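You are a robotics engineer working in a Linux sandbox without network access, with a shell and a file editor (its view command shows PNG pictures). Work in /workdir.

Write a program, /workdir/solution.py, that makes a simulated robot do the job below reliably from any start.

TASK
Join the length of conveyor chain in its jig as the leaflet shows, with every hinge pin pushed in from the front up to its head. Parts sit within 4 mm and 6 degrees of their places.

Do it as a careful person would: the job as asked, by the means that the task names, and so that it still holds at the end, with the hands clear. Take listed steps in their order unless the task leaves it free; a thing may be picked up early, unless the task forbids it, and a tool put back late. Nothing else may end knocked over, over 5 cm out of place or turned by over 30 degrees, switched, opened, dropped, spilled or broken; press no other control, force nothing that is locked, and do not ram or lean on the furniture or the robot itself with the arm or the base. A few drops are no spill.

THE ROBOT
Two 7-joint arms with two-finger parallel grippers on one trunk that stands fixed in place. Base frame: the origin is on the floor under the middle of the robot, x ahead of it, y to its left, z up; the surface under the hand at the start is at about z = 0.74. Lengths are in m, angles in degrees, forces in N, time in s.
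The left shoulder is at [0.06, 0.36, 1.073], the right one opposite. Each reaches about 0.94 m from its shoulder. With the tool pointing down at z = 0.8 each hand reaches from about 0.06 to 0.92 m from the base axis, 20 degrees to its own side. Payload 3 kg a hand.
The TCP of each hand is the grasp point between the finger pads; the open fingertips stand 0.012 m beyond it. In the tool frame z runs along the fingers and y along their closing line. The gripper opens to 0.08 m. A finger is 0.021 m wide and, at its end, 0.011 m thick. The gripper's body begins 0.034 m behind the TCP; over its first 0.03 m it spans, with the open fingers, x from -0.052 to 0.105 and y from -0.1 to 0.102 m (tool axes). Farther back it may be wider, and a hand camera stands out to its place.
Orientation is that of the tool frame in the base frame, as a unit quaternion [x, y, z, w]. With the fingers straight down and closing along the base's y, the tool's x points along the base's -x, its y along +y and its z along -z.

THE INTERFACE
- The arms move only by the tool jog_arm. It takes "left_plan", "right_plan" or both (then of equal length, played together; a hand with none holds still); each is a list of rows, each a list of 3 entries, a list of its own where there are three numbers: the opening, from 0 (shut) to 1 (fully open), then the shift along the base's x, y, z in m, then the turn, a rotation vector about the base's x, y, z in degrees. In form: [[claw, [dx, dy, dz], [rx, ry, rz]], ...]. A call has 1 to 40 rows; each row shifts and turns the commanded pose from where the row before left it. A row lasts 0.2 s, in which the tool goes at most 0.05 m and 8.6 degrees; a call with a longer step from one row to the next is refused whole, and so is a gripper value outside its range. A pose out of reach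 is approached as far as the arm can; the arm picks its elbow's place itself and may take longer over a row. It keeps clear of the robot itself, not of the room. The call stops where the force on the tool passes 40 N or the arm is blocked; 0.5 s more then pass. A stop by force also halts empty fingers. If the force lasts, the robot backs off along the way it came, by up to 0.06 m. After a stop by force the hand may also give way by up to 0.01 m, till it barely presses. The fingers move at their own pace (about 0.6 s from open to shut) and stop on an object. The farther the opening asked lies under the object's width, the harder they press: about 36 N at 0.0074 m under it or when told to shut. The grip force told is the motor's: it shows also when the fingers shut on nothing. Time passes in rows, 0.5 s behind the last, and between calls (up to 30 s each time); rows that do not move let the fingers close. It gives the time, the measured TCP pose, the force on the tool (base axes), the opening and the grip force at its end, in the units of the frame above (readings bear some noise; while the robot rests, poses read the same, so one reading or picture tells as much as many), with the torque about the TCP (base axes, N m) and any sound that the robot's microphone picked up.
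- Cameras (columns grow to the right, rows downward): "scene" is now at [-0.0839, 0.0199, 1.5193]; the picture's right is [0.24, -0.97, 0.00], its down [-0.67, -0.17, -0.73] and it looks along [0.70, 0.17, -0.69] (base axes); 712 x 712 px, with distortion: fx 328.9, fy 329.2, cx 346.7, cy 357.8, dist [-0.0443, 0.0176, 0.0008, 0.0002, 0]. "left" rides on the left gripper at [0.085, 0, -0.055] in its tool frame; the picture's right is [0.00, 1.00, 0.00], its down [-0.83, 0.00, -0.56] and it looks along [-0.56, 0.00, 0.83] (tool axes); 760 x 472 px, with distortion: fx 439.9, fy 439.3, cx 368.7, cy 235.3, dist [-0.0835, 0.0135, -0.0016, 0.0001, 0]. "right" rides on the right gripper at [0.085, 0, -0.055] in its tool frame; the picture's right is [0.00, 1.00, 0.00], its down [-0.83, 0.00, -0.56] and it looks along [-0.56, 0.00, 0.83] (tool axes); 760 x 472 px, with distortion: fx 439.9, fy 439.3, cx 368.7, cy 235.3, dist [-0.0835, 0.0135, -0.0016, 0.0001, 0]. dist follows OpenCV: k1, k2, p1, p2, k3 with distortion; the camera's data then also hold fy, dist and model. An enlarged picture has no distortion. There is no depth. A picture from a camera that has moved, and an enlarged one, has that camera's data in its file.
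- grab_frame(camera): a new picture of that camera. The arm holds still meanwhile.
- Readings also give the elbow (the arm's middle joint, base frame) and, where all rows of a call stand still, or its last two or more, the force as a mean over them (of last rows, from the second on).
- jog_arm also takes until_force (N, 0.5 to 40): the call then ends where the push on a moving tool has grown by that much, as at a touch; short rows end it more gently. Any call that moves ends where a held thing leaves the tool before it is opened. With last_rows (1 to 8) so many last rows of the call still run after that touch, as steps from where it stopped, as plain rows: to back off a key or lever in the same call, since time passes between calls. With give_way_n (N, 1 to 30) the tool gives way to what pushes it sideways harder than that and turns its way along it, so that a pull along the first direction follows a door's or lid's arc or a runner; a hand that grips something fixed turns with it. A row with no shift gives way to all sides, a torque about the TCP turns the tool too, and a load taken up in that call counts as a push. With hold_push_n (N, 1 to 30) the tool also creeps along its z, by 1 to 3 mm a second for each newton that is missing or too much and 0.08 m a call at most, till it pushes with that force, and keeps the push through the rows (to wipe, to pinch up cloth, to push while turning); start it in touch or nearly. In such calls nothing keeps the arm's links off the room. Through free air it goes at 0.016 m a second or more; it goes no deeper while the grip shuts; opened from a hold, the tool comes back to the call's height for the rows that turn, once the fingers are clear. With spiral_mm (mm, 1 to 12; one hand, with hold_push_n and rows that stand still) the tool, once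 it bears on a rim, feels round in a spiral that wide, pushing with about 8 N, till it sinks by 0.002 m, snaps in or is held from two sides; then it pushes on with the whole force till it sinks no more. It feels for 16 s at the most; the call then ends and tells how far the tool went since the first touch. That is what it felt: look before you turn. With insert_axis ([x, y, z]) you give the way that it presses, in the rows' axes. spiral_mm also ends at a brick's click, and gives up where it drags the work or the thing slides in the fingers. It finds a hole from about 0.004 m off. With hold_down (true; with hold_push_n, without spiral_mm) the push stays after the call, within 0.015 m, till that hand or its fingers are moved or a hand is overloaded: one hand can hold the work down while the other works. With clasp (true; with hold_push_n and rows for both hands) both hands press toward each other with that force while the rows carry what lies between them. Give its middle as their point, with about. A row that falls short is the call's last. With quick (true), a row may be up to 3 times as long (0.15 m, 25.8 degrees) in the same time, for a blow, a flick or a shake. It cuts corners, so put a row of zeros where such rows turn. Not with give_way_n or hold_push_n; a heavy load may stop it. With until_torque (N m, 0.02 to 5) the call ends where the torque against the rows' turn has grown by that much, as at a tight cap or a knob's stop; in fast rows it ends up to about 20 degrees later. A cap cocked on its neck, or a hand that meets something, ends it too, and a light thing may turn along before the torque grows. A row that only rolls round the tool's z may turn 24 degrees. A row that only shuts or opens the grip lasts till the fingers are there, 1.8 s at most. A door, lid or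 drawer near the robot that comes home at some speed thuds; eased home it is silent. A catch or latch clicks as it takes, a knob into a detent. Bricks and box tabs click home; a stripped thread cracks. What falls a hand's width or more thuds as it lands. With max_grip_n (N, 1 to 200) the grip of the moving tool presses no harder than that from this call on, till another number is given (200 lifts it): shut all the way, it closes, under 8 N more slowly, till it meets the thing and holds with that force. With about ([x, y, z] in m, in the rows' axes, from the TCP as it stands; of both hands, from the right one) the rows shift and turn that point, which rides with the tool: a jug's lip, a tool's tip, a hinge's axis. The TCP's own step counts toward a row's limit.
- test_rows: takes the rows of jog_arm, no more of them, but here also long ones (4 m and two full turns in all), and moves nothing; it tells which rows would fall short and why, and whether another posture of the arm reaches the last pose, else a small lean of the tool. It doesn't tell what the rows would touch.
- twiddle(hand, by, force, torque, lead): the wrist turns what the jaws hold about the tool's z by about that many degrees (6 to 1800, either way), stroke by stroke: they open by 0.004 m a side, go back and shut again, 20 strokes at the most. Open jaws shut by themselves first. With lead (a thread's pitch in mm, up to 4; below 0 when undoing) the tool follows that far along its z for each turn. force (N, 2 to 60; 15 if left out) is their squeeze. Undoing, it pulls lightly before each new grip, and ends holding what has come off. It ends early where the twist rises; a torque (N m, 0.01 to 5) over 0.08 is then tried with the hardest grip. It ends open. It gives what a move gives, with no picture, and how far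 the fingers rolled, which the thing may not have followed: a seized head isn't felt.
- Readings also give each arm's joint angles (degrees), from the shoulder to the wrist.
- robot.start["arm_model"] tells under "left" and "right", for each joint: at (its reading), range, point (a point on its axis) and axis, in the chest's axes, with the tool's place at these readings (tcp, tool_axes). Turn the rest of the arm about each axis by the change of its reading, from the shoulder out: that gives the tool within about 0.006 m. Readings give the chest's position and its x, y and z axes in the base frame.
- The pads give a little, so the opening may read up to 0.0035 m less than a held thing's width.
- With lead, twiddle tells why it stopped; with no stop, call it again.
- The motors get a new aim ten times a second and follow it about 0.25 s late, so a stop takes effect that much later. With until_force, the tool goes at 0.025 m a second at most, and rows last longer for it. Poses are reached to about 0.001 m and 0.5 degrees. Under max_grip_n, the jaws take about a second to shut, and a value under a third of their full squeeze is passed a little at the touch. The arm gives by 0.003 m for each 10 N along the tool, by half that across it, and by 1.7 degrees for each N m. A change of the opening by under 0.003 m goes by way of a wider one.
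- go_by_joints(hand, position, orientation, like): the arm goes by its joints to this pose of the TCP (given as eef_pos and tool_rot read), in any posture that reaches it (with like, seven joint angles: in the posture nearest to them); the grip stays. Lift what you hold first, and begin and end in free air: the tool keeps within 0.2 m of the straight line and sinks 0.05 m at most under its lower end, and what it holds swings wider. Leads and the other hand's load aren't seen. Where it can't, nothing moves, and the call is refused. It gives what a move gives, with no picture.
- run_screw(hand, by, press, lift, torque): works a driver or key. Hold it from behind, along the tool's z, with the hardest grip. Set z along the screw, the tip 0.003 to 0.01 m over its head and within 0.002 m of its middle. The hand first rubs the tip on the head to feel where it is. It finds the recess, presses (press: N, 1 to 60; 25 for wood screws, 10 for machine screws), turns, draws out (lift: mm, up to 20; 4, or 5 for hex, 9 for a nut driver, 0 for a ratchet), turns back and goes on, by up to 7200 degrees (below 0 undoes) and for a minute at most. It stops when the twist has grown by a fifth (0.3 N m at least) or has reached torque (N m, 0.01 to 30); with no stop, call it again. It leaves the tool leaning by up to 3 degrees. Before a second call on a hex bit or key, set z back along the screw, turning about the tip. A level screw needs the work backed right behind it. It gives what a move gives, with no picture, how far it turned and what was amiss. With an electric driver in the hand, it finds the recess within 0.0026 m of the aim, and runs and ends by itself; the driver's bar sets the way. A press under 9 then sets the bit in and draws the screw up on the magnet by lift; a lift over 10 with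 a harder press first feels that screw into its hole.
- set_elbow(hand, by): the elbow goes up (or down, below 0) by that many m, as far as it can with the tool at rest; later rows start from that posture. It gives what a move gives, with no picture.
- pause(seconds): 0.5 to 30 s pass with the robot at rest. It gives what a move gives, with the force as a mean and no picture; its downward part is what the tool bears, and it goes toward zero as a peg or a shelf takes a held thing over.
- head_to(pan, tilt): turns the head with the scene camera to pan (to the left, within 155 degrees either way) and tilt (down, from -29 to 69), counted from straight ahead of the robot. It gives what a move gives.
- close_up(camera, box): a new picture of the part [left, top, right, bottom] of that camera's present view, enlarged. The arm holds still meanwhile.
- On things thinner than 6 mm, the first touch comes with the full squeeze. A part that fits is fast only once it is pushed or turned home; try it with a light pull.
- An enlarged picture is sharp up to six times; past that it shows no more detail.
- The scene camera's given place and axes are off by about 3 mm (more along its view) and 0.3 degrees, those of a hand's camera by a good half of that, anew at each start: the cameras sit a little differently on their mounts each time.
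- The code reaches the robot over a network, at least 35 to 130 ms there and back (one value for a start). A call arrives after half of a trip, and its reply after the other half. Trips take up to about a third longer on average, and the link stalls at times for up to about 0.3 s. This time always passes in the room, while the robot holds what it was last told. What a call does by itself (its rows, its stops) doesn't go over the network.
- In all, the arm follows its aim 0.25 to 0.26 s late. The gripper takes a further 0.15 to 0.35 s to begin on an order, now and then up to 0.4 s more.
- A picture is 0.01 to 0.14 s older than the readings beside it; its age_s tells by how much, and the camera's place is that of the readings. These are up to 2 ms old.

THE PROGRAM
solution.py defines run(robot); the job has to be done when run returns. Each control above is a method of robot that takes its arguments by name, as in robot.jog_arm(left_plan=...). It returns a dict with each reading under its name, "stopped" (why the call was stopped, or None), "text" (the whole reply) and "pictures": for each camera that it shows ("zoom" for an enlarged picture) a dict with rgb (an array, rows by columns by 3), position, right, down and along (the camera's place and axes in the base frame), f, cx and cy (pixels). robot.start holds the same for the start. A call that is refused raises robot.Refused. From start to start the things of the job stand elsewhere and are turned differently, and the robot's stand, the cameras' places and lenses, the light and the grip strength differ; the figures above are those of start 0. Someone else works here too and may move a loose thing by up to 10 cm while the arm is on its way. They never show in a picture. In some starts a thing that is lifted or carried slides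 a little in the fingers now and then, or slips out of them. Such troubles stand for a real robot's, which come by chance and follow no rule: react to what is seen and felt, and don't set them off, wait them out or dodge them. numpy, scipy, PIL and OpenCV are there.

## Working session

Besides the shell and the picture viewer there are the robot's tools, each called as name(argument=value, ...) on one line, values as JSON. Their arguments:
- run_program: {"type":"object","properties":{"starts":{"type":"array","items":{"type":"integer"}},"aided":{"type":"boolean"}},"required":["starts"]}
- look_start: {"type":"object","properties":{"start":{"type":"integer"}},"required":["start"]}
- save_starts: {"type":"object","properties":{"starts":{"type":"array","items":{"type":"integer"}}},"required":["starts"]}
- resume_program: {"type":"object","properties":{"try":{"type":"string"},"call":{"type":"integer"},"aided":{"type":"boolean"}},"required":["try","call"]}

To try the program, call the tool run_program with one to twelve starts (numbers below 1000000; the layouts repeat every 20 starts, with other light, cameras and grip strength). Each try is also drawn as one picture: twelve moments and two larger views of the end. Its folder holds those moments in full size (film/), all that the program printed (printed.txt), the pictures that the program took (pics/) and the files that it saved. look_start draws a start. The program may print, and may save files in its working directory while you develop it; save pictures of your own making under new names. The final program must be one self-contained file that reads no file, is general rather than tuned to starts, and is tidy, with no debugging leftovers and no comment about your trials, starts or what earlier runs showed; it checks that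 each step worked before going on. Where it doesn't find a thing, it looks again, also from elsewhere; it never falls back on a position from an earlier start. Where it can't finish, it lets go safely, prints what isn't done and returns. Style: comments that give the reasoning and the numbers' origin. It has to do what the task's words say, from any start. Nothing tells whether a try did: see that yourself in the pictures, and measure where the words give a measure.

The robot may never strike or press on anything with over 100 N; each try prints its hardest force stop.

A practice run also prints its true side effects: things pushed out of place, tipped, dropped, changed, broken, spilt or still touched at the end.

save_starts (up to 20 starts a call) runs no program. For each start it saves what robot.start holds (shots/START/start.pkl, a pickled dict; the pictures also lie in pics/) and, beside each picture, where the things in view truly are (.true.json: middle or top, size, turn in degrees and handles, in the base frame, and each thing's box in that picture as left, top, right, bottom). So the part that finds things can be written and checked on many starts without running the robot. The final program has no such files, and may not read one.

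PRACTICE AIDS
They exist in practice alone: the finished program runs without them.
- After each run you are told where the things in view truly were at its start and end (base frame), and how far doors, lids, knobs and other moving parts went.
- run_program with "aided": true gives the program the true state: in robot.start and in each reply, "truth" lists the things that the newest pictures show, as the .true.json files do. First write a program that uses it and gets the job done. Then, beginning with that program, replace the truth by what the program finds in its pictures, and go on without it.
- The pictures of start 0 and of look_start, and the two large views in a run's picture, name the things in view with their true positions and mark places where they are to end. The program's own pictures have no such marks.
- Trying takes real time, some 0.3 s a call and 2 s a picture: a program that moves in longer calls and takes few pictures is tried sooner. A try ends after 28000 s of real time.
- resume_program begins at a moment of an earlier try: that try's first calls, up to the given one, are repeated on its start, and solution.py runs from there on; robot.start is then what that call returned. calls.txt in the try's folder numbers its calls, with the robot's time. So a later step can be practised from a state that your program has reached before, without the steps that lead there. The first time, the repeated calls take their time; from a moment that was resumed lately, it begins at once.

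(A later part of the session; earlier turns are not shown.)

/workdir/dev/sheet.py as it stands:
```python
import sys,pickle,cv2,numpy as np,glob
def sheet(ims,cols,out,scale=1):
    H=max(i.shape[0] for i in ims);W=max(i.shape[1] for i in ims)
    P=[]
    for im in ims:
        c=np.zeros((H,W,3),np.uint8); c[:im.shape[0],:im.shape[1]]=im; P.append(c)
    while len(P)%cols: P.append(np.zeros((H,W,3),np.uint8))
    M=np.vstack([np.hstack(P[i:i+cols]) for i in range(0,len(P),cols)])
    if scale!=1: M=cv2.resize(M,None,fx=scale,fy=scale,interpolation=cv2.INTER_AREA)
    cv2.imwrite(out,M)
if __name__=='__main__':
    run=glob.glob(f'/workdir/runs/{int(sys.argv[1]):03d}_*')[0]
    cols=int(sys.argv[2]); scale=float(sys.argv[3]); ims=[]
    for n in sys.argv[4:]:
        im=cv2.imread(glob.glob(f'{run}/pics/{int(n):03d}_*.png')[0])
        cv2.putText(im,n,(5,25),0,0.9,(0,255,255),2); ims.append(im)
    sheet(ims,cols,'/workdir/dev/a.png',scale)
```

```bash
cd /workdir && python3 - <<'E'
import numpy as np,pickle
np.set_printoptions(precision=2,suppress=True,linewidth=200)
x=np.load('dev/x.npy')
names='cx cy cz rx ry rz df jx jy jz jyaw px py pyaw fx fy fyaw table L ts W tr hr tl tw th tv hs bv ts2 vb LW bl h r tw gap pl pw ph ft fw fh lbv'.split()
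print([(n,round(float(v),2)) for n,v in zip(names,x)])
s=pickle.load(open('shots/1/start.pkl','rb'))
for c,p in s['pictures'].items(): print(c,{k:v for k,v in p.items() if k!='rgb'})
for i in (4,15,28):
    s=pickle.load(open(f'runs/003_start1/snap{i:03d}.pkl','rb')); print(s['box'],{k:v for k,v in s['pic'].items() if k!='rgb'})
print(s['state']['text'])
E
ls runs/005_start21; cat runs/005_start21/calls.txt | head -20; cat runs/005_start21/*.txt | tail -30 | cut -c1-400
```

```text
[('cx', -0.01), ('cy', -0.54), ('cz', 0.07), ('rx', 0.05), ('ry', 0.21), ('rz', -0.27), ('df', 0.0), ('jx', 662.07), ('jy', 169.26), ('jz', 770.43), ('jyaw', -90.01), ('px', 520.38), ('py', 209.13), ('pyaw', -101.02), ('fx', 566.45), ('fy', 332.1), ('fyaw', 2.01), ('table', 740.14), ('L', 337.75), ('ts', 21.16), ('W', 56.31), ('tr', 12.26), ('hr', 5.29), ('tl', 14.82), ('tw', 23.69), ('th', 5.44), ('tv', 28.47), ('hs', 5.02), ('bv', 0.5), ('ts2', 19.11), ('vb', 0.3), ('LW', 55.72), ('bl', 23.84), ('h', 14.89), ('r', 7.35), ('tw', 26.83), ('gap', 27.72), ('pl', 18.07), ('pw', 47.72), ('ph', 16.74), ('ft', 5.66), ('fw', 55.24), ('fh', 43.95), ('lbv', 0.4)]
scene {'position': array([-0.09,  0.01,  1.51]), 'right': array([ 0.08, -1.  ,  0.  ]), 'down': array([-0.78, -0.06, -0.63]), 'along': array([ 0.62,  0.05, -0.78]), 'f': 381.3, 'cx': 346.7, 'cy': 357.8, 'fy': 381.6, 'dist': array([-0.04,  0.02,  0.  ,  0.  ,  0.  ]), 'model': 'radial', 'age_s': 0.039}
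right {'position': array([ 0.53, -0.28,  1.1 ]), 'right': array([0., 1., 0.]), 'down': array([ 0.83, -0.  ,  0.56]), 'along': array([ 0.56,  0.  , -0.83]), 'f': 439.9, 'cx': 368.7, 'cy': 235.3, 'fy': 439.3, 'dist': array([-0.08,  0.01, -0.  ,  0.  ,  0.  ]), 'model': 'radial', 'age_s': 0.032}
left {'position': array([0.49, 0.33, 1.15]), 'right': array([0., 1., 0.]), 'down': array([ 0.83, -0.  ,  0.56]), 'along': array([ 0.56,  0.  , -0.83]), 'f': 439.9, 'cx': 368.7, 'cy': 235.3, 'fy': 439.3, 'dist': array([-0.08,  0.01, -0.  ,  0.  ,  0.  ]), 'model': 'radial', 'age_s': 0.038}
[220, 130, 520, 340] {'position': array([0.65, 0.2 , 0.97]), 'right': array([ 0.,  1., -0.]), 'down': array([ 1.  , -0.  ,  0.01]), 'along': array([ 0.01, -0.  , -1.  ]), 'f': 974.7, 'cx': 376.9, 'cy': 236.4, 'age_s': 0.032}
[260, 155, 480, 315] {'position': array([0.52, 0.21, 0.95]), 'right': array([0.2 , 0.98, 0.  ]), 'down': array([ 0.98, -0.2 ,  0.  ]), 'along': array([ 0.,  0., -1.]), 'f': 1287.2, 'cx': 376.1, 'cy': 236.8, 'age_s': 0.042}
[260, 155, 480, 315] {'position': array([ 0.7 , -0.27,  0.98]), 'right': array([0., 1., 0.]), 'down': array([ 1.  , -0.  ,  0.08]), 'along': array([ 0.08,  0.  , -1.  ]), 'f': 1287.2, 'cx': 376.1, 'cy': 236.8, 'age_s': 0.026}
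clock: 57.4
left_eef_pos: [0.5, 0.3505, 1.0]
left_tool_rot: [0.003, 1.0, -0.002, -0.003]
left_force: [0.0, -0.7, -0.1]
left_torque: [0.01, 0.01, 0.04]
left_width: 0.0004
left_grip_force: 18.8
left_joint angles: [133.7, 18.6, -132.9, 143.7, 17.7, 50.9, -12.7]
left_elbow: [0.0727, 0.2853, 1.3918]
right_eef_pos: [0.7482, -0.2728, 0.8944]
right_tool_rot: [0.002, 0.967, 0.0, -0.253]
right_force: [-0.3, -0.2, -0.8]
right_torque: [0.03, 0.03, 0.0]
right_width: 0.08
right_grip_force: 0.1
right_joint angles: [5.8, 69.4, 1.2, 31.1, 2.2, 108.6, 6.8]
right_elbow: [0.3834, -0.3257, 1.1048]
right hand out of reach, approached as far as the arm can: row 9 (row 9: the arm is stretched; short by 0.015 m and 1.0 degrees)
right joints allow a turn about the tool's z of: [110.0, -220.0]
chest position: [0.0001, -0.0001, 1.0729]
chest axes: [[1.0, 0.0, -0.0001], [0.0, 1.0, 0.0001], [0.0001, -0.0001, 1.0]]
head pan, tilt: [4.6, 51.2]
calls.txt
film
film.png
pics
printed.txt
snap001.pkl
snap002.pkl
snap003.pkl
snap004.pkl
snap005.pkl
snap006.pkl
solution.py
1 0.1 s close_up
2 4.7 s jog_arm
3 8.0 s jog_arm
4 8.2 s close_up
5 8.3 s close_up
6 8.4 s close_up
7 8.6 s close_up
8 8.7 s close_up
1 0.1 s close_up
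2 4.7 s jog_arm
3 8.0 s jog_arm
4 8.2 s close_up
5 8.3 s close_up
6 8.4 s close_up
7 8.6 s close_up
8 8.7 s close_up
left move err [ 1.4 -0.1 -0.5] [-0.1  -0.05 -0.07] [-28.1, -25.3, -26.8, 140.6, -12.4, 62.8, 10.2] [0.3, 0.6, 0.3] [-0.479, 0.878, -0.001, 0.0]
right move err [-0.7 -1.3 -0.3] [ 0.21 -0.1  -0.17] [-25.5, -24.9, -25.3, 140.5, -11.4, 62.8, 9.5] [-0.5, 0.6, -1.3] [0.445, 0.895, 0.002, 0.0]
```

```bash
cd /workdir && python3 - <<'E'
import pickle,cv2,sys
sys.path.insert(0,'dev')
from sheet import sheet
ims=[]
for i in (17,25,27,29,31,32):
    s=pickle.load(open(f'runs/003_start1/snap{i:03d}.pkl','rb')); im=s['pic']['rgb'][:,:,::-1].copy()
    im=cv2.convertScaleAbs(im,alpha=1.5)
    cv2.putText(im,str(i),(5,25),0,0.9,(0,255,255),2); ims.append(im)
sheet(ims,2,'dev/a.png',0.9)
E
```

```text
(no output)
```

View /workdir/dev/a.png

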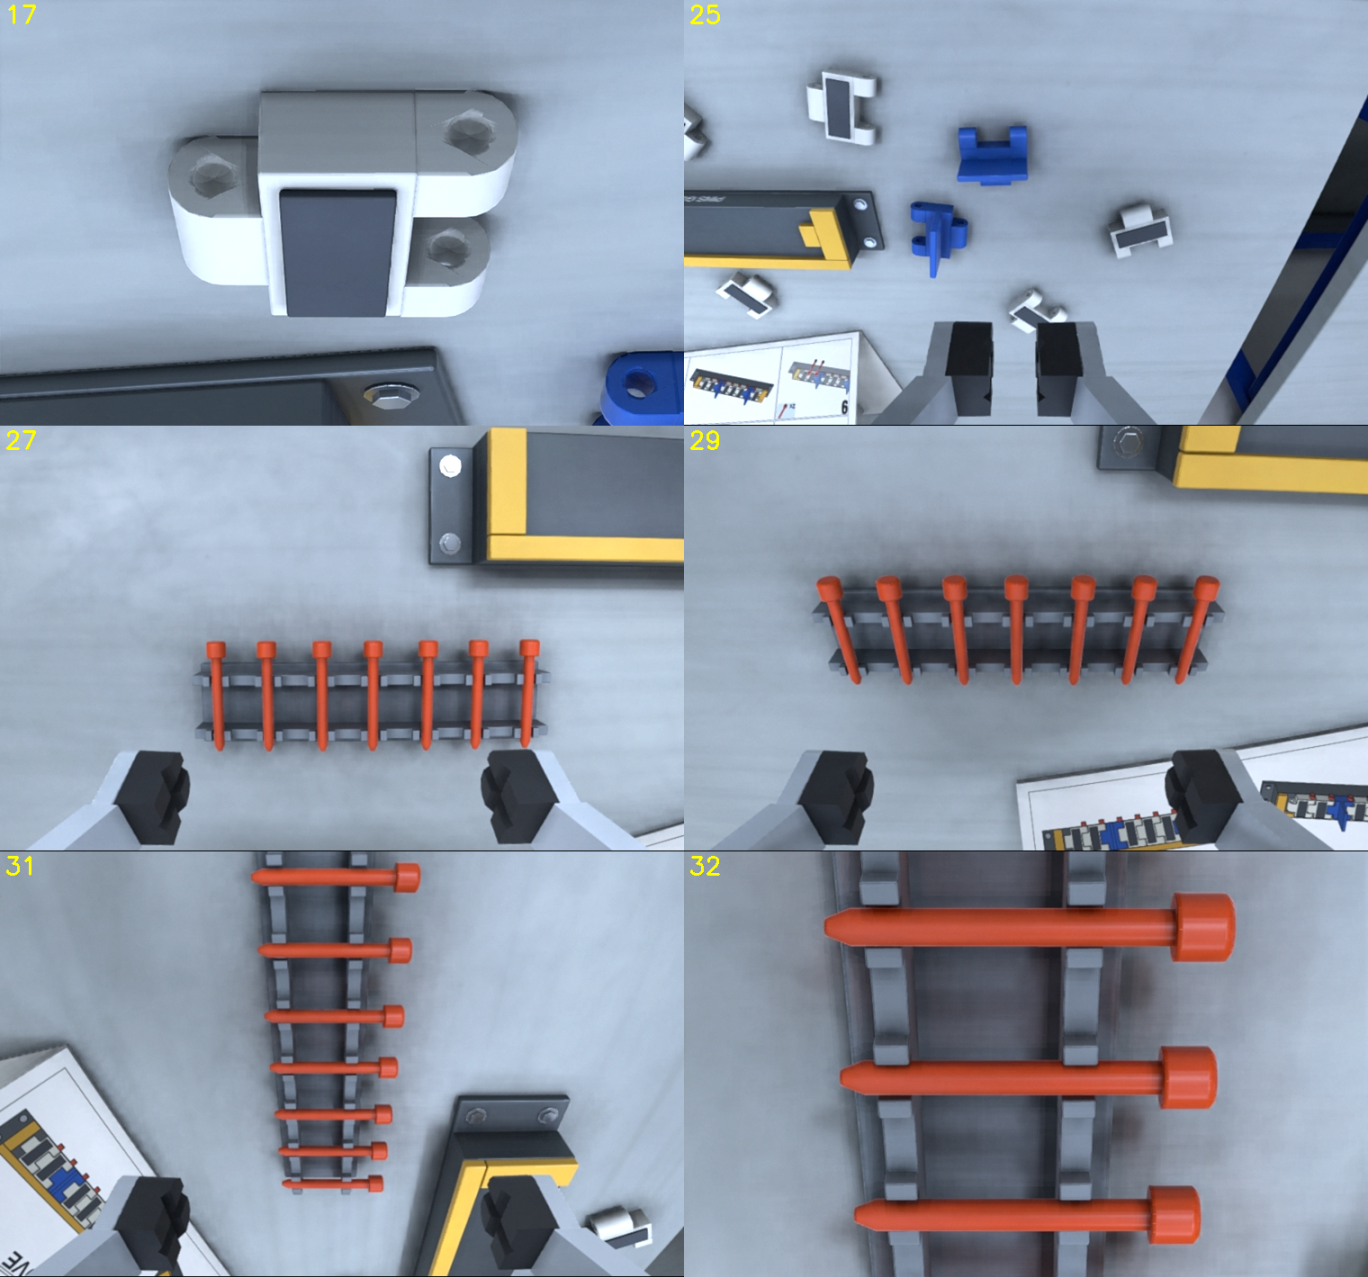

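```bash
mkdir -p /workdir/src && cd /workdir/src && cat > p1_geometry.py <<'E'
import itertools

import cv2
import numpy as np
from scipy.spatial import ConvexHull
from scipy.spatial.transform import Rotation

inv, norm = np.linalg.inv, np.linalg.norm


# ------------------------------------------------------------------------------------------------
# Poses: 4 x 4 matrices, in mm and degrees
# ------------------------------------------------------------------------------------------------

def pose(place=(0, 0, 0), axes=np.eye(3)):
    T = np.eye(4)
    T[:3, :3], T[:3, 3] = axes, place
    return T


def shift(x=0.0, y=0.0, z=0.0):
    return pose((x, y, z))


def turn(x=0.0, y=0.0, z=0.0):
    return pose(axes=Rotation.from_rotvec([x, y, z], degrees=True).as_matrix())


def nudge(six):
    return shift(*six[:3]) @ turn(*six[3:])


def rotvec(T):
    return Rotation.from_matrix(T[:3, :3]).as_rotvec(degrees=True)


def offset(A, B):
    """B as seen from A: shift and rotation vector."""
    T = inv(A) @ B
    return np.r_[T[:3, 3], rotvec(T)]


def apply(T, points):
    return np.asarray(points, float) @ T[:3, :3].T + T[:3, 3]


def heading(vector):
    return np.degrees(np.arctan2(vector[1], vector[0]))


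def wrap(angle):
    return (angle + 180) % 360 - 180


def unit(vectors):
    return vectors / np.maximum(norm(vectors, axis=-1, keepdims=True), 1e-12)


def apart(A, B):
    """Distance of two poses as seen from above."""
    return norm(A[:2, 3] - B[:2, 3])


def upright(T):
    """The pose with its tilt taken out."""
    return shift(*T[:3, 3]) @ turn(z=heading(T[:, 0]))


DOWN = turn(y=180)      # fingers straight down, closing along y, the camera's side toward -x


# ------------------------------------------------------------------------------------------------
# Shapes
# ------------------------------------------------------------------------------------------------

class Solid:
    """A convex body. Parts are lists of these, both to match pictures and to keep clear."""

    def __init__(self, points, bevel=0.0):
        self.points, self.bevel = np.asarray(points, float), bevel
        hull = ConvexHull(self.points)
        faces = hull.equations
        self.planes = np.unique(faces.round(6), axis=0)
        edges = []
        for i, (corners, neighbours) in enumerate(zip(hull.simplices, hull.neighbors)):
            for k, j in enumerate(neighbours):
                if j > i and faces[i, :3] @ faces[j, :3] < 0.9999:
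                    edges.append([*self.points[np.delete(corners, k)], faces[i, :3], faces[j, :3]])
        self.edges = np.array(edges)

    def distance(self, points):
        """How far the points lie outside (never more than they do); below 0 inside."""
        return (points @ self.planes[:, :3].T + self.planes[:, 3]).max(-1)

    def hides(self, points, eye):
        """Whether the body lies between each point and the eye."""
        height = points @ self.planes[:, :3].T + self.planes[:, 3]
        slope = (eye - points) @ self.planes[:, :3].T
        crossing = -height / np.where(np.abs(slope) < 1e-9, 1e-9, slope)
        enters = np.where(slope < 0, crossing, 0).max(1)
        leaves = np.where(slope >= 0, crossing, 1).min(1)
        return np.maximum(enters, 0) < np.minimum(leaves, 1)

    def outline(self, eye, step):
        """Samples of the edges that show from the eye: points, directions along and outward, and
        whether the edge is on the silhouette."""
        a, b, n1, n2 = self.edges.transpose(1, 0, 2)
        front1, front2 = ((eye - a) * n1).sum(1) > 0, ((eye - a) * n2).sum(1) > 0
        bend = (n1 * n2).sum(1)
        sharp, rim = bend < 0.8, front1 ^ front2
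        shown = np.flatnonzero(rim | (sharp & front1))
        counts = np.maximum(1, norm(b - a, axis=1)[shown] // step).astype(int)
        e = np.repeat(shown, counts)
        share = np.concatenate([(np.arange(n) + 0.5) / n for n in counts])
        points, along = a[e] + (b - a)[e] * share[:, None], unit((b - a)[e])
        mitre = (n1 + n2)[e]
        across = unit(np.cross(along, eye - points))
        across *= np.sign((across * mitre).sum(1))[:, None]
        outward = np.where(rim[e, None], across, unit(mitre))
        # A rounded edge shows a little inside the sharp corner.
        points += self.bevel * sharp[e, None] * (outward - mitre / (1 + bend[e, None]))
        return points, along, outward, rim[e]

    def surface(self, step):
        """Points along all edges."""
        return np.concatenate([np.linspace(a, b, int(norm(b - a) // step) + 2) for a, b in self.edges[:, :2]])


def box(x, y, z, bevel=0.0):
    return Solid(list(itertools.product(x, y, z)), bevel)


def lug(side, y):
    """A hinge lug: round about its hole, flat where it joins the link's body."""
    arc = np.radians(np.linspace(-90, 90, 13))
    profile = [(PITCH / 2 + 7.4 * np.cos(a), AXIS_Z + 7.45 * np.sin(a)) for a in arc] + [(11.9, 0), (11.9, 14.9)]
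    return Solid([(side * x, v, z) for x, z in profile for v in y], 0.4)


def turned(profile, bevel=0.0):
    """A round body about the y axis, from (y, radius) pairs."""
    arc = np.radians(np.arange(0, 360, 15))
    return Solid([(r * np.cos(a), y, r * np.sin(a)) for y, r in profile for a in arc], bevel)


class Part:
    """What a thing looks like: its solids and the colour that sets it off."""

    def __init__(self, colour, solids):
        self.colour, self.solids = colour, solids
        self.points = np.concatenate([s.points for s in solids])


# All sizes were measured in close-ups from several sides.
# Link: origin under its middle, +x toward the tongue, the fork at -x, the hinge holes along y.
PITCH, AXIS_Z, LINK_WIDTH = 40.0, 7.5, 56.0
LINK_BODY = [box((-11.9, 11.9), (-27.9, 27.9), (0, 14.9), 0.4),
             lug(1, (-13.4, 13.4)), lug(-1, (13.9, 27.9)), lug(-1, (-27.9, -13.9))]
PLAIN = Part('white', LINK_BODY + [box((-9.05, 9.05), (-23.9, 23.9), (14.9, 16.75), 0.4)])
FLIGHT = Part('blue', LINK_BODY + [box((-2.85, 2.85), (-27.65, 27.65), (14.9, 44.0), 0.4)])

# Pin: origin under its head, +y toward the tip.
PIN_LENGTH, HEAD_LENGTH, HEAD_WIDTH = 55.0, 9.0, 11.0
PIN = Part('red', [turned([(-HEAD_LENGTH, 5.5), (0, 5.5)], 0.7), turned([(0, 3), (50.5, 3), (PIN_LENGTH, 1.5)])])

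# Jig: origin on the bed in the corner of the back rail and the left stop, +x along the chain, +y back.
JIG_LENGTH, BED_HEIGHT, RAIL_HEIGHT = 337.7, 30.0, 6.0
JIG = Part('yellow', [box((-21.2, 356.9), (0, 12.2), (0, 5.3), 0.5),
                      box((-21.2, 0), (-56.3, -0.3), (0, 5.1), 0.5),
                      box((0, 14.8), (-40.3, -16.6), (0, 5.4), 0.5),
                      box((JIG_LENGTH, 356.9), (-56.3, -0.3), (0, 5.1), 0.5)])

# The hand, in the tool frame: body and camera from the robot's description, fingers as they look.
CAMERA = pose((85, 0, -55), np.array([[0, 1, 0], [-0.828, 0, -0.561], [-0.561, 0, 0.828]]).T)
FINGERTIP = 12.0


def fingers(opening, margin=0.0):
    sections = [(FINGERTIP + margin, 9.5, 12.5), (-6, 10.5, 15.5), (-22, 11, 26), (-34, 11, 27)]
    return [Solid([(x, side * (opening / 2 + y), z) for z, half, thick in sections
                   for x in (-half - margin, half + margin) for y in (-margin, thick + margin)]) for side in (1, -1)]
E
cat > p2_vision.py <<'E'


# ------------------------------------------------------------------------------------------------
# Pictures: the outline of a part's model is laid on the edges that a picture shows
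# ------------------------------------------------------------------------------------------------

def camera_pose(picture):
    u, _, v = np.linalg.svd(np.array([picture['right'], picture['down'], picture['along']]).T)
    return pose(np.array(picture['position']) * 1000, u @ v)


class View:
    """An undistorted picture, its camera's pose and the things known to stand in its way."""

    def __init__(self, picture, correction=np.eye(4), blockers=()):
        self.pose, self.blockers = camera_pose(picture) @ correction, list(blockers)
        self.focus, self.centre = picture['f'], np.array([picture['cx'], picture['cy']])
        self.size = np.array(picture['rgb'].shape[1::-1])
        self.rgb = cv2.GaussianBlur(picture['rgb'].astype(np.float32), (0, 0), 0.8)
        # Table, bed and plain links are all grey, so the median pixel shows the colour cast.
        sample = self.rgb[::6, ::6].reshape(-1, 3) + 1
        self.rgb /= np.median(sample / sample.mean(1, keepdims=True), axis=0)
        self.rgb *= 150 / max(np.percentile(sample.mean(1), 85), 30)
        self.planes = {}

    def plane(self, colour):
        """One grey-scale picture in which things of that colour are bright."""
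        if colour not in self.planes:
            weights = {'white': (1 / 3, 1 / 3, 1 / 3), 'yellow': (0.5, 0.5, -1),
                       'red': (1, -0.5, -0.5), 'blue': (-0.5, -0.5, 1)}[colour]
            self.planes[colour] = self.rgb @ np.array(weights, np.float32)
        return self.planes[colour]

    def project(self, points, camera=None):
        camera = self.pose if camera is None else camera
        q = (points - camera[:3, 3]) @ camera[:3, :3]
        return self.centre + self.focus * q[..., :2] / np.maximum(q[..., 2:], 1)

    def inside(self, pixels, margin=2):
        return ((pixels > margin) & (pixels < self.size - 1 - margin)).all(-1)

    def at_height(self, pixels, z):
        """Where the rays through these pixels cross a level plane."""
        flat = (np.asarray(pixels, float) - self.centre) / self.focus
        rays = np.concatenate([flat, np.ones_like(flat[..., :1])], -1) @ self.pose[:3, :3].T
        return self.pose[:3, 3] + rays * ((z - self.pose[2, 3]) / np.minimum(rays[..., 2:], -1e-3))

    def sample(self, image, pixels):
        grid = pixels.reshape(len(pixels), -1, 2).astype(np.float32)
        values = cv2.remap(image, grid[..., 0], grid[..., 1], cv2.INTER_LINEAR, borderMode=cv2.BORDER_REPLICATE)
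        return values.reshape(pixels.shape[:-1] + image.shape[2:])

    def hidden(self, points, others=()):
        """Which points (base frame) lie behind a blocker or behind one of the other (pose, solids)."""
        covered = np.zeros(len(points), bool)
        for T, solids in self.blockers + list(others):
            local, eye = apply(inv(T), points), apply(inv(T), self.pose[:3, 3])
            for solid in solids:
                covered |= solid.hides(local, eye)
        return covered


class Edges:
    """For each visible sample of a part's outline, the nearest clear edge within `reach` mm."""

    def __init__(self, view, part, T, reach, others=()):
        self.view = view
        eye = apply(inv(T), view.pose[:3, 3])
        points, along, outward, rim = map(np.concatenate, zip(*[s.outline(eye, 1.5) for s in part.solids]))
        pixels = view.project(apply(T, points))
        # Just outside a rounded edge, so that a solid doesn't hide its own outline.
        keep = view.inside(pixels) & ~view.hidden(apply(T, points + 0.7 * outward), [(T, part.solids), *others])
        if part.colour in ('yellow', 'red'):        # their inner edges are too faint to trust
            keep &= rim
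        points, along, outward, rim, pixels = points[keep], along[keep], outward[keep], rim[keep], pixels[keep]
        self.expected = len(points)
        self.points, self.pixels, self.normals, self.scale = points, pixels, pixels, np.zeros(0)
        if not self.expected:
            return
        tangent = unit(view.project(apply(T, points + 0.1 * along)) - pixels)
        normal = tangent[:, ::-1] * [1, -1]
        normal *= np.where(((view.project(apply(T, points + 0.1 * outward)) - pixels) * normal).sum(1) < 0, -1, 1)[:, None]
        scale = view.focus / norm(eye - points, axis=1)                     # pixels per mm
        span = int(max(2, reach * np.median(scale))) + 1
        steps = np.arange(-span - 2, span + 3)
        grid = (pixels[:, None, None] + steps[:, None, None] * normal[:, None, None]
                + np.array([-2, 0, 2])[:, None] * tangent[:, None, None])
        fall = self.fall(part.colour, grid)
        if part.colour == 'white':                  # lit or shaded, it may be brighter or darker than the table
            fall = np.abs(fall)
        elif part.colour == 'blue':
            fall = np.where(rim[:, None], np.maximum(fall, 0), 0) + np.abs(self.fall('white', grid)) / 2
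        before, middle, after = fall[:, :-2], fall[:, 1:-1], fall[:, 2:]
        strength = np.where((middle >= before) & (middle > after) & (middle > 1.0), middle, 0)
        best = (np.sqrt(strength) * np.exp(-(steps[2:-2] / span) ** 2)).argmax(1)
        before, middle, after, strength = (a[np.arange(len(best)), best] for a in (before, middle, after, strength))
        found = steps[2:-2][best] + 0.5 * (before - after) / np.minimum(before - 2 * middle + after, -1e-6)
        good = strength > 0
        self.points, self.normals, self.scale = points[good], normal[good], scale[good]
        self.pixels = (pixels + found[:, None] * normal)[good]

    def fall(self, colour, grid):
        profile = self.view.sample(self.view.plane(colour), grid).mean(2)
        return (profile[:, :-2] - profile[:, 2:]) / 2

    def misses(self, T, correction=np.eye(4)):
        """How far (mm) the model's outline lies from each edge."""
        pixels = self.view.project(apply(T, self.points), self.view.pose @ correction)
        return ((pixels - self.pixels) * self.normals).sum(1) / self.scale


def robust_step(misses, x, spread, width):
    """Gauss-Newton on the misses; those beyond `width` count less, and x stays within about `spread`."""
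    for _ in range(3):
        r = misses(x)
        slopes = np.array([(misses(x + dx) - r) / 0.01 for dx in 0.01 * np.eye(len(x))]).T
        # Neighbouring samples err alike, so each counts as if it were good to four widths only.
        weight = 1 / (1 + (r / width) ** 2) ** 2 / (4 * width) ** 2
        x = x - np.linalg.solve(slopes.T @ (slopes * weight[:, None]) + np.diag(1 / spread ** 2),
                                slopes.T @ (weight * r) + x / spread ** 2)
    return x


def fit(views, part, guess, spread, reaches=(3, 2, 1.2, 0.7), others=()):
    """The part's pose near the guess, and the share of its visible outline that lies on an edge.
    `spread` is how far off the guess may be, along and about the part's own axes."""
    x, spread = np.zeros(6), np.array(spread, float)
    for reach in reaches:
        edges = [Edges(view, part, guess @ nudge(x), reach, others) for view in views]
        expected, edges = sum(e.expected for e in edges), [e for e in edges if len(e.points)]
        if expected < 12 or not edges:
            return guess, 0.0
        x = robust_step(lambda x: np.concatenate([e.misses(guess @ nudge(x)) for e in edges]), x, spread, reach / 2.5)
    T = guess @ nudge(x)
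    return T, sum((np.abs(e.misses(T)) < np.maximum(0.3, 0.7 / e.scale)).sum() for e in edges) / expected


def best_fit(views, part, guesses, spread, reaches=(3, 2, 1.2, 0.7), others=()):
    return max((fit(views, part, guess, spread, reaches, others) for guess in guesses), key=lambda found: found[1])


def fit_mount(views, part, guess):
    """Views of one fixed part from several sides show how the camera really sits on the hand.
    Gives the correction to the camera's pose and the part's pose."""
    x, spread = np.zeros(12), np.array([3, 3, 3, 1, 1, 1] + [20, 20, 20, 3, 3, 5], float)
    told = [view.pose for view in views]
    for reach in (4, 3, 2, 1.2, 0.7, 0.7):
        edges = []
        for view, camera in zip(views, told):
            view.pose = camera @ nudge(x[:6])
            edges.append(Edges(view, part, guess @ nudge(x[6:]), reach))
            view.pose = camera
        x = robust_step(lambda x: np.concatenate([e.misses(guess @ nudge(x[6:]), nudge(x[:6])) for e in edges]),
                        x, spread, reach / 2.5)
    return nudge(x[:6]), guess @ nudge(x[6:])
E
cat > p3_robot.py <<'E'


# ------------------------------------------------------------------------------------------------
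# The robot
# ------------------------------------------------------------------------------------------------

class Trouble(Exception):
    """A step didn't work; the scene has to be looked at again."""


class Rig:
    """The robot and its newest readings."""

    def __init__(self, robot):
        self.robot, self.readings = robot, dict(robot.start)
        self.lenses = robot.start['pictures']

    def call(self, name, **arguments):
        reply = getattr(self.robot, name)(**arguments)
        self.readings.update(reply)
        return reply

    def close_up(self, name, camera, points):
        """An undistorted picture that takes in these points (None: all that the camera sees)."""
        lens = self.lenses[name]
        size = np.array(lens['rgb'].shape[1::-1])
        low, high = np.zeros(2), size
        if points is not None:
            q = apply(inv(camera), points)
            flat = np.clip(q[:, :2] / np.maximum(q[:, 2:], 1), -1.2, 1.2)
            r2 = (flat ** 2).sum(1, keepdims=True)
            pixels = flat * (1 + lens['dist'][0] * r2 + lens['dist'][1] * r2 ** 2) * lens['f'] + [lens['cx'], lens['cy']]
            low = np.clip(pixels.min(0) - 8, 0, size - 60)
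            high = np.clip(pixels.max(0) + 8, low + 60, size)
        return self.call('close_up', camera=name, box=[int(v) for v in (*low, *high)])['pictures']['zoom']


class Arm:
    def __init__(self, rig, name):
        self.rig, self.name = rig, name
        model = rig.readings['arm_model'][name]
        self.shoulder = (np.array(rig.readings['chest position']) + model['point'][0]) * 1000
        self.side = 1 if name == 'left' else -1     # the arms' joints count in opposite senses
        self.aim = self.pose                        # rows count from the commanded pose, not from the measured one
        self.opening = 80.0
        self.correction = np.eye(4)                 # of the camera's pose, see fit_mount

    def read(self, key):
        return self.rig.readings[f'{self.name}_{key}']

    @property
    def pose(self):
        return pose(np.array(self.read('eef_pos')) * 1000, Rotation.from_quat(self.read('tool_rot')).as_matrix())

    @property
    def width(self):
        return self.read('width') * 1000

    @property
    def force(self):
        return np.array(self.read('force'))

    def look(self, points=None):
        picture = self.rig.close_up(self.name, self.pose @ CAMERA, points)
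        return View(picture, self.correction, [(self.pose, fingers(self.width, 1.5))])

    def jog(self, poses, **options):
        """Runs through the poses, one row each. Gives why it stopped short, or None."""
        for first in range(0, len(poses), 40):
            rows = []
            for T in poses[first:first + 40]:
                rows.append([self.opening / 80, ((T[:3, 3] - self.aim[:3, 3]) / 1000).tolist(),
                             rotvec(T @ inv(self.aim)).tolist()])
                self.aim = T
            reply = self.rig.call('jog_arm', **{f'{self.name}_plan': rows}, **options)
            stopped = reply['stopped'] or ('out of reach' if 'out of reach' in reply['text'] else None)
            if stopped:
                self.aim = self.pose
                return stopped
        return None

    def wrist_roll(self, T):
        """About what the last joint will read at that pose: the hand's heading less the arm's."""
        def roll(T):
            return self.side * (heading(T[:, 1]) - heading(T[:3, 3] - self.shoulder))
        now = self.read('joint angles')[6]
        return (now + roll(T) - roll(self.pose) + 225) % 360 - 225, now

    def path(self, goal, step, start=None):
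        """Poses on the straight way to the goal, turning the way round that the last joint allows."""
        start = self.aim if start is None else start
        then, now = self.wrist_roll(goal)[0], self.wrist_roll(start)[0]
        swing = wrap(heading(goal[:3, 3] - self.shoulder) - heading(start[:3, 3] - self.shoulder))
        spin = wrap(heading(goal[:, 1]) - heading(start[:, 1]))
        spin += 360 * round((self.side * (then - now) + swing - spin) / 360)
        tilt = rotvec(turn(z=-spin) @ goal @ inv(start))
        way = goal[:3, 3] - start[:3, 3]
        count = int(max(norm(way) / step, (abs(spin) + norm(tilt)) / 8)) + 1
        return [pose(start[:3, 3] + s * way, (turn(z=s * spin) @ turn(*s * tilt) @ start)[:3, :3])
                for s in np.arange(1, count + 1) / count]

    def move(self, *goals, step=35.0, **options):
        poses = []
        for goal in goals:
            poses += self.path(goal, step, poses[-1] if poses else None)
        return self.jog(poses, **options)

    def settle(self, goal, within, step=10.0):
        """Friction in the joints leaves the tool up to 1 mm off, so repeat until it reads close enough."""
        for _ in range(6):
            stopped = self.move(goal, step=step)
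            error = goal[:3, 3] - self.pose[:3, 3]
            if stopped or norm(error) < within:
                return stopped
            self.aim = shift(*-0.6 * error) @ self.aim
        return None

    def feel(self, way, force, step=1.0):
        """Creeps along the vector until the push has grown by `force`. True if it touched."""
        return bool(self.move(shift(*way) @ self.aim, step=step, until_force=force))

    def grip(self, opening):
        self.opening = opening
        self.jog([self.aim])
        return self.width
E
cat > ../dev/dbg.py <<'E'


# ---- development only ----
import pickle
np.set_printoptions(precision=2, suppress=True, linewidth=200)
_n = [0]
_call = Rig.call
def _logged(self, name, **a):
    r = _call(self, name, **a); _n[0] += 1
    if name == 'close_up': self.last_pic = _n[0]
    return r
Rig.call = _logged
_vinit = View.__init__
def _vi(self, picture, *a, **k):
    _vinit(self, picture, *a, **k); self.no = _n[0]; self.raw = picture['rgb']
View.__init__ = _vi
def overlay(view, things, name=None, others=()):
    im = np.clip(view.rgb[:, :, ::-1] * 1.15, 0, 255).astype(np.uint8).copy()
    for part, T in things:
        e = Edges(view, part, T, 0.7, others)
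        if not len(e.points): continue
        m = np.abs(e.misses(T))
        for p, d in zip(view.project(apply(T, e.points)), m):
            cv2.circle(im, tuple((p * 16).astype(int).tolist()), 16, (0, 255, 0) if d < 0.3 else (255, 0, 255), -1, cv2.LINE_AA, 4)
    if name is not None: cv2.imwrite(f'ov_{view.no:03d}{name}.jpg', im)
    return im
def say(*a): print(f'[{_n[0]}]', *a)
E
cat > ../dev/exp4.py <<'E'

def truth_things(robot):
    out=[]
    for t in robot.start['truth']:
        c=np.array(t['centre'])*1000
        if 'link' in t['name']: out.append((PLAIN if 'plain' in t['name'] else FLIGHT, shift(c[0],c[1],740)@turn(z=t['yaw'])))
        elif 'pin' in t['name']: out.append((PIN, shift(*c)@turn(z=t['yaw'])@shift(y=-23)))
    return out

def calibrate(arm, jig, u):
    spot=jig@shift(u,-25,0)@turn(z=90)
    views=[]
    for yaw,tilt in ((0,0),(0,30),(90,0),(-90,0),(-180,30),(-180,0)):
        R=upright(spot)@turn(z=yaw*arm.side)@turn(y=tilt)@DOWN
        T=R@pose(axes=CAMERA[:3,:3])@shift(z=-190)@inv(CAMERA)
        say('cal',arm.move(T),offset(T,arm.pose),arm.read('joint angles'))
        views.append(arm.look(apply(spot,list(itertools.product((-50,50),(-60,60),(0,))))))
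    j,q=fit(views[:1],JIG,jig,(10,10,3,.3,.3,2),(10,6,3,2,1))
    arm.correction,j=fit_mount(views,JIG,j)
    say('mount',offset(np.eye(4),arm.correction),'jig',j[:3,3],rotvec(j))
    for v in views:
        v.pose=v.pose@arm.correction; j2,q=fit([v],JIG,j,(3,3,3,1,1,1),(1,0.7)); say('  ',offset(j,j2),round(q,2)); overlay(v,[(JIG,j)],'')
    return j

def slot(jig,i): return jig@shift(28+PITCH*i,-28.3,0)
def around(T,part,m): 
    lo,hi=part.points.min(0)-m,part.points.max(0)+m
    return apply(T,list(itertools.product(*zip(lo,hi))))

def pick_link(arm,part,T,flip):
    hold=shift(z=20.5)@turn(z=flip)@DOWN
    arm.opening=70
    arm.move(pose([*arm.aim[:2,3],max(arm.aim[2,3],880)],arm.aim[:3,:3]),shift(z=120)@T@hold,shift(z=70)@T@hold)
    v=arm.look(around(T,part,(20,20,0)))
    T2,q=fit([v],part,T,(10,10,3,.2,.2,10),(5,3,2,1.2,.7)); overlay(v,[(part,T2)],''); say('link',offset(T,T2),round(q,2))
    T=upright(T2)
    say('down',arm.move(shift(z=20)@T@hold),arm.settle(T@hold,1.0),offset(T@hold,arm.pose))
    say('grip',arm.grip(0),arm.read('grip_force'),arm.force)
    held=inv(arm.pose)@T
    arm.move(shift(z=90)@arm.aim)
    return held

def place_link(arm,part,held,jig,i,placed):
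    S=slot(jig,i)
    arm.move(S@shift(20,-2,60)@inv(held),S@shift(20,-2,22)@inv(held))
    v=arm.look()
    G=arm.pose@held
    L,q=fit([v],part,G,(2,1,2,1,2,1)); say('held',offset(G,L),round(q,2),'in tool',(inv(arm.pose)@L)[:3,3],offset(DOWN@turn(z=0),inv(arm.pose)@L)[3:])
    held=inv(arm.pose)@L
    oth=[(L,part.solids)]+[(T,p.solids) for p,T in placed]
    j,q=fit([v],JIG,jig,(.5,1.5,1,.2,.2,.3),others=oth); say('jig',offset(jig,j),round(q,2))
    overlay(v,[(part,L),(JIG,j)],'')
    S=slot(j,i)
    def where(): return offset(S,arm.pose@held)
    say('low',arm.move(S@shift(20,-2,1.5)@inv(held),step=4,until_force=4),where(),arm.force)
    say('rail',arm.feel(S[:3,1]*4,2,step=.5),where(),arm.force)
    say('slide',arm.feel(-S[:3,0]*where()[0],6,step=1.5),where(),arm.force)
    say('bed',arm.feel([0,0,-4],2,step=.5),where(),arm.force)
    arm.grip(68); say('open',where(),arm.force)
    arm.move(shift(z=45)@arm.aim)
    v=arm.look()
    L,q=fit([v],part,S,(3,2,1,1,1,3),others=[(T,p.solids) for p,T in placed])
    j2,q2=fit([v],JIG,j,(.5,1.5,1,.2,.2,.3),others=[(L,part.solids)]+[(T,p.solids) for p,T in placed])
    say('placed',offset(slot(j2,i),L),round(q,2),round(q2,2)); overlay(v,[(part,L),(JIG,j2)],'')
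    placed.append((part,L))

def park(arm):
    a=heading(np.array([1,0]))+arm.side*55
    arm.move(pose([*arm.aim[:2,3],max(arm.aim[2,3],900)],arm.aim[:3,:3]),shift(*arm.shoulder)@turn(z=a)@shift(420)@DOWN)

def run(robot):
    rig=Rig(robot); left,right=Arm(rig,'left'),Arm(rig,'right')
    things=truth_things(robot)
    pins=[T for p,T in things if p is PIN]
    jig=shift(663.5,168,770)@turn(z=-90)
    park(right)
    jig=calibrate(left,jig,0)
    placed=[]
    plain=[T for p,T in things if p is PLAIN]; fl=[T for p,T in things if p is FLIGHT]
    plain.sort(key=lambda T:T[0,3]); fl.sort(key=lambda T:T[0,3])
    for i,part in enumerate([PLAIN,FLIGHT,PLAIN,PLAIN]):
        T=(plain if part is PLAIN else fl).pop(0)
        flip=min((0,180),key=lambda f:abs(left.wrist_roll(T@turn(z=f)@DOWN)[0]+20))
        say('== link',i,flip)
        held=pick_link(left,part,T,flip)
        place_link(left,part,held,jig,i,placed)
    park(left)
    jr=calibrate(right,jig,338)
    say('jig right vs left',offset(jig,jr))
E
cd /workdir && cat src/p1_geometry.py src/p2_vision.py src/p3_robot.py dev/dbg.py dev/exp4.py > solution.py && python3 -c "
import solution as s, numpy as np
print(s.DOWN.round(2), s.CAMERA.round(2), np.linalg.det(s.CAMERA))"
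```

```text
[[-1.  0.  0.  0.]
 [ 0.  1.  0.  0.]
 [-0.  0. -1.  0.]
 [ 0.  0.  0.  1.]] [[  0.    -0.83  -0.56  85.  ]
 [  1.     0.     0.     0.  ]
 [  0.    -0.56   0.83 -55.  ]
 [  0.     0.     0.     1.  ]] 1.000305
```

run_program(starts=[1], aided=true)

```text
start 1: the program ran to its end; ended at 155 s after 95 calls; force stops 0; side effects: none; picture: runs/007_start1/film.png
truly, at the start (base frame, m): plain link middle [0.522, 0.209, 0.748], turned -101.0 degrees; flight link middle [0.649, 0.275, 0.762], turned 83.0 degrees; plain link middle [0.768, 0.372, 0.748], turned -43.0 degrees; plain link middle [0.645, 0.471, 0.748], turned -160.0 degrees; plain link middle [0.54, 0.047, 0.748], turned 39.0 degrees; flight link middle [0.568, 0.331, 0.762], turned 2.0 degrees; plain link middle [0.515, -0.069, 0.748], turned -62.0 degrees; plain link middle [0.743, 0.043, 0.748], turned 126.0 degrees; hinge pin middle [0.752, -0.161, 0.763], turned -90.0 degrees; hinge pin middle [0.752, -0.191, 0.763], turned -90.0 degrees; hinge pin middle [0.752, -0.219, 0.763], turned -90.0 degrees; hinge pin middle [0.752, -0.251, 0.763], turned -90.0 degrees; hinge pin middle [0.752, -0.279, 0.763], turned -90.0 degrees; hinge pin middle [0.752, -0.311, 0.763], turned -90.0 degrees; hinge pin middle [0.752, -0.339, 0.763], turned -90.0 degrees
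truly, at the end (base frame, m): plain link middle [0.633, 0.062, 0.778], turned -90.0 degrees; flight link middle [0.649, 0.275, 0.762], turned 83.0 degrees; plain link middle [0.768, 0.372, 0.748], turned -43.0 degrees; plain link middle [0.645, 0.471, 0.748], turned -160.0 degrees; plain link middle [0.628, 0.008, 0.778], turned -90.0 degrees; flight link middle [0.633, 0.102, 0.792], turned -90.0 degrees; plain link middle [0.634, 0.141, 0.778], turned -90.0 degrees; plain link middle [0.743, 0.043, 0.748], turned 126.0 degrees; hinge pin middle [0.752, -0.161, 0.763], turned -90.0 degrees; hinge pin middle [0.752, -0.191, 0.763], turned -90.0 degrees; hinge pin middle [0.752, -0.219, 0.763], turned -90.0 degrees; hinge pin middle [0.752, -0.251, 0.763], turned -90.0 degrees; hinge pin middle [0.752, -0.279, 0.763], turned -90.0 degrees; hinge pin middle [0.752, -0.311, 0.763], turned -90.0 degrees; hinge pin middle [0.752, -0.339, 0.763], turned -90.0 degrees; chain leaflet middle [0.947, -0.025, 0.873], turned -77.0 degrees
grip 54.9 26.8 [ 0.  -0.6 -0.1]
[54] held [-0.18 -1.54 -0.    0.18 -0.13  0.03] 0.83 in tool [ 0.32 -1.44 20.54] [-0.15  0.    0.12]
[54] jig [-0.    0.28 -0.26 -0.    0.04  0.02] 1.0
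[55] low None [19.2  -1.    1.14  0.39 -0.08 -0.22] [0.2 0.1 0.1]
[56] rail True [19.2   0.1   1.64  0.39 -0.08 -0.22] [-1.5 -0.4 -0.8]
[57] slide False [ 0.43  0.    1.78  0.47 -0.16 -0.14] [ 0.5  0.7 -0.6]
[58] bed True [ 0.44 -0.05 -0.21  0.31 -0.16 -0.14] [0.6 0.8 0.3]
[59] open [ 0.43  0.95 -0.21  0.31 -0.16 -0.14] [-0.7 -0.5 -0.2]
[61] placed [ 0.22 -0.02  0.15  0.01 -0.54 -0.23] 0.66 0.67
[61] == link 3 180
[63] link [-0.84  1.01 -0.82  0.    0.01 -0.21] 0.94
[70] down None None [ 0.6   0.68 -1.62 -0.59  2.71 -0.1 ]
[71] grip 54.9 26.7 [ 4.   2.6 18.1]
[74] held [-0.01  0.25 -0.5  -0.2   0.34 -0.03] 0.64 in tool [-0.99 -1.71 22.28] [ -4.73   0.78 179.92]
[74] jig [ 0.    0.21 -0.07 -0.    0.01  0.02] 1.0
[75] low stopped in row 6 (left hand): the force on the tool changed by as much as was asked; the commanded pose now lies on the row's line, as far along as the tool got [21.89 -6.86 -0.91 -0.09  0.05 -0.12] [0.3 0.2 0.2]
[76] rail True [21.19 -4.06 -0.91 -0.09  0.05 -0.12] [-0.1  1.1 -0.1]
[77] slide True [12.06 -4.57 -0.83 -0.08 -0.12 -0.36] [-0.4 -0.7 -0.8]
[78] bed True [12.06 -4.47 -0.93 -0.08 -0.12 -0.36] [ 0.  -0.4  0.1]
[79] open [12.05 -4.47 -0.93 -0.09 -0.11  0.13] [ 0.8 -0.4 -0.5]
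[81] placed [ 0.24 -0.09  0.19 -0.18  0.1  -0.79] 0.2 0.92
[84] cal None [-0.22  1.5   0.94  0.11  0.34 -0.09] [11.3, 23.4, 7.9, 118.9, -5.0, 38.3, 22.5]
[86] cal None [ 1.01  0.47  1.31 -0.02  0.02  0.15] [8.6, 48.3, 9.3, 74.1, 1.3, 86.9, 16.5]
[88] cal None [ 0.64 -1.4   1.54 -0.16  0.    0.24] [29.4, 27.0, -9.4, 113.3, 6.5, 40.1, 106.3]
[90] cal None [-0.42  1.53  1.64  0.16 -0.   -0.25] [-4.2, 26.5, 21.1, 116.3, -14.6, 39.5, -63.8]
[92] cal None [-1.74 -0.08  1.8   0.07  0.13 -0.18] [3.7, 21.5, 9.8, 128.2, -85.1, 9.4, -85.8]
[94] cal None [-1.36 -0.06  2.44 -0.11 -0.34  0.26] [-15.9, 35.0, 36.2, 108.6, -28.2, 45.9, -144.0]
[95] mount [-0.17 -0.57  0.31  0.23 -0.17  0.22] jig [663.91 167.37 771.81] [  0.03   0.09 -90.15]
[95]    [-0.03 -0.08  0.02 -0.06 -0.01  0.  ] 0.99
[95]    [-0.04 -0.37 -0.05 -0.02  0.02  0.09] 1.0
[95]    [-0.05  0.07 -0.26 -0.17 -0.03 -0.03] 1.0
[95]    [ 0.02  0.1   0.24 -0.04  0.03 -0.02] 0.96
[95]    [ 0.22  0.24 -0.06  0.01 -0.   -0.03] 1.0
[95]    [-0.03  0.13  0.21  0.17  0.   -0.01] 0.99
[95] jig right vs left [ 1.66  1.73  1.77  0.1  -0.05 -0.06]
```

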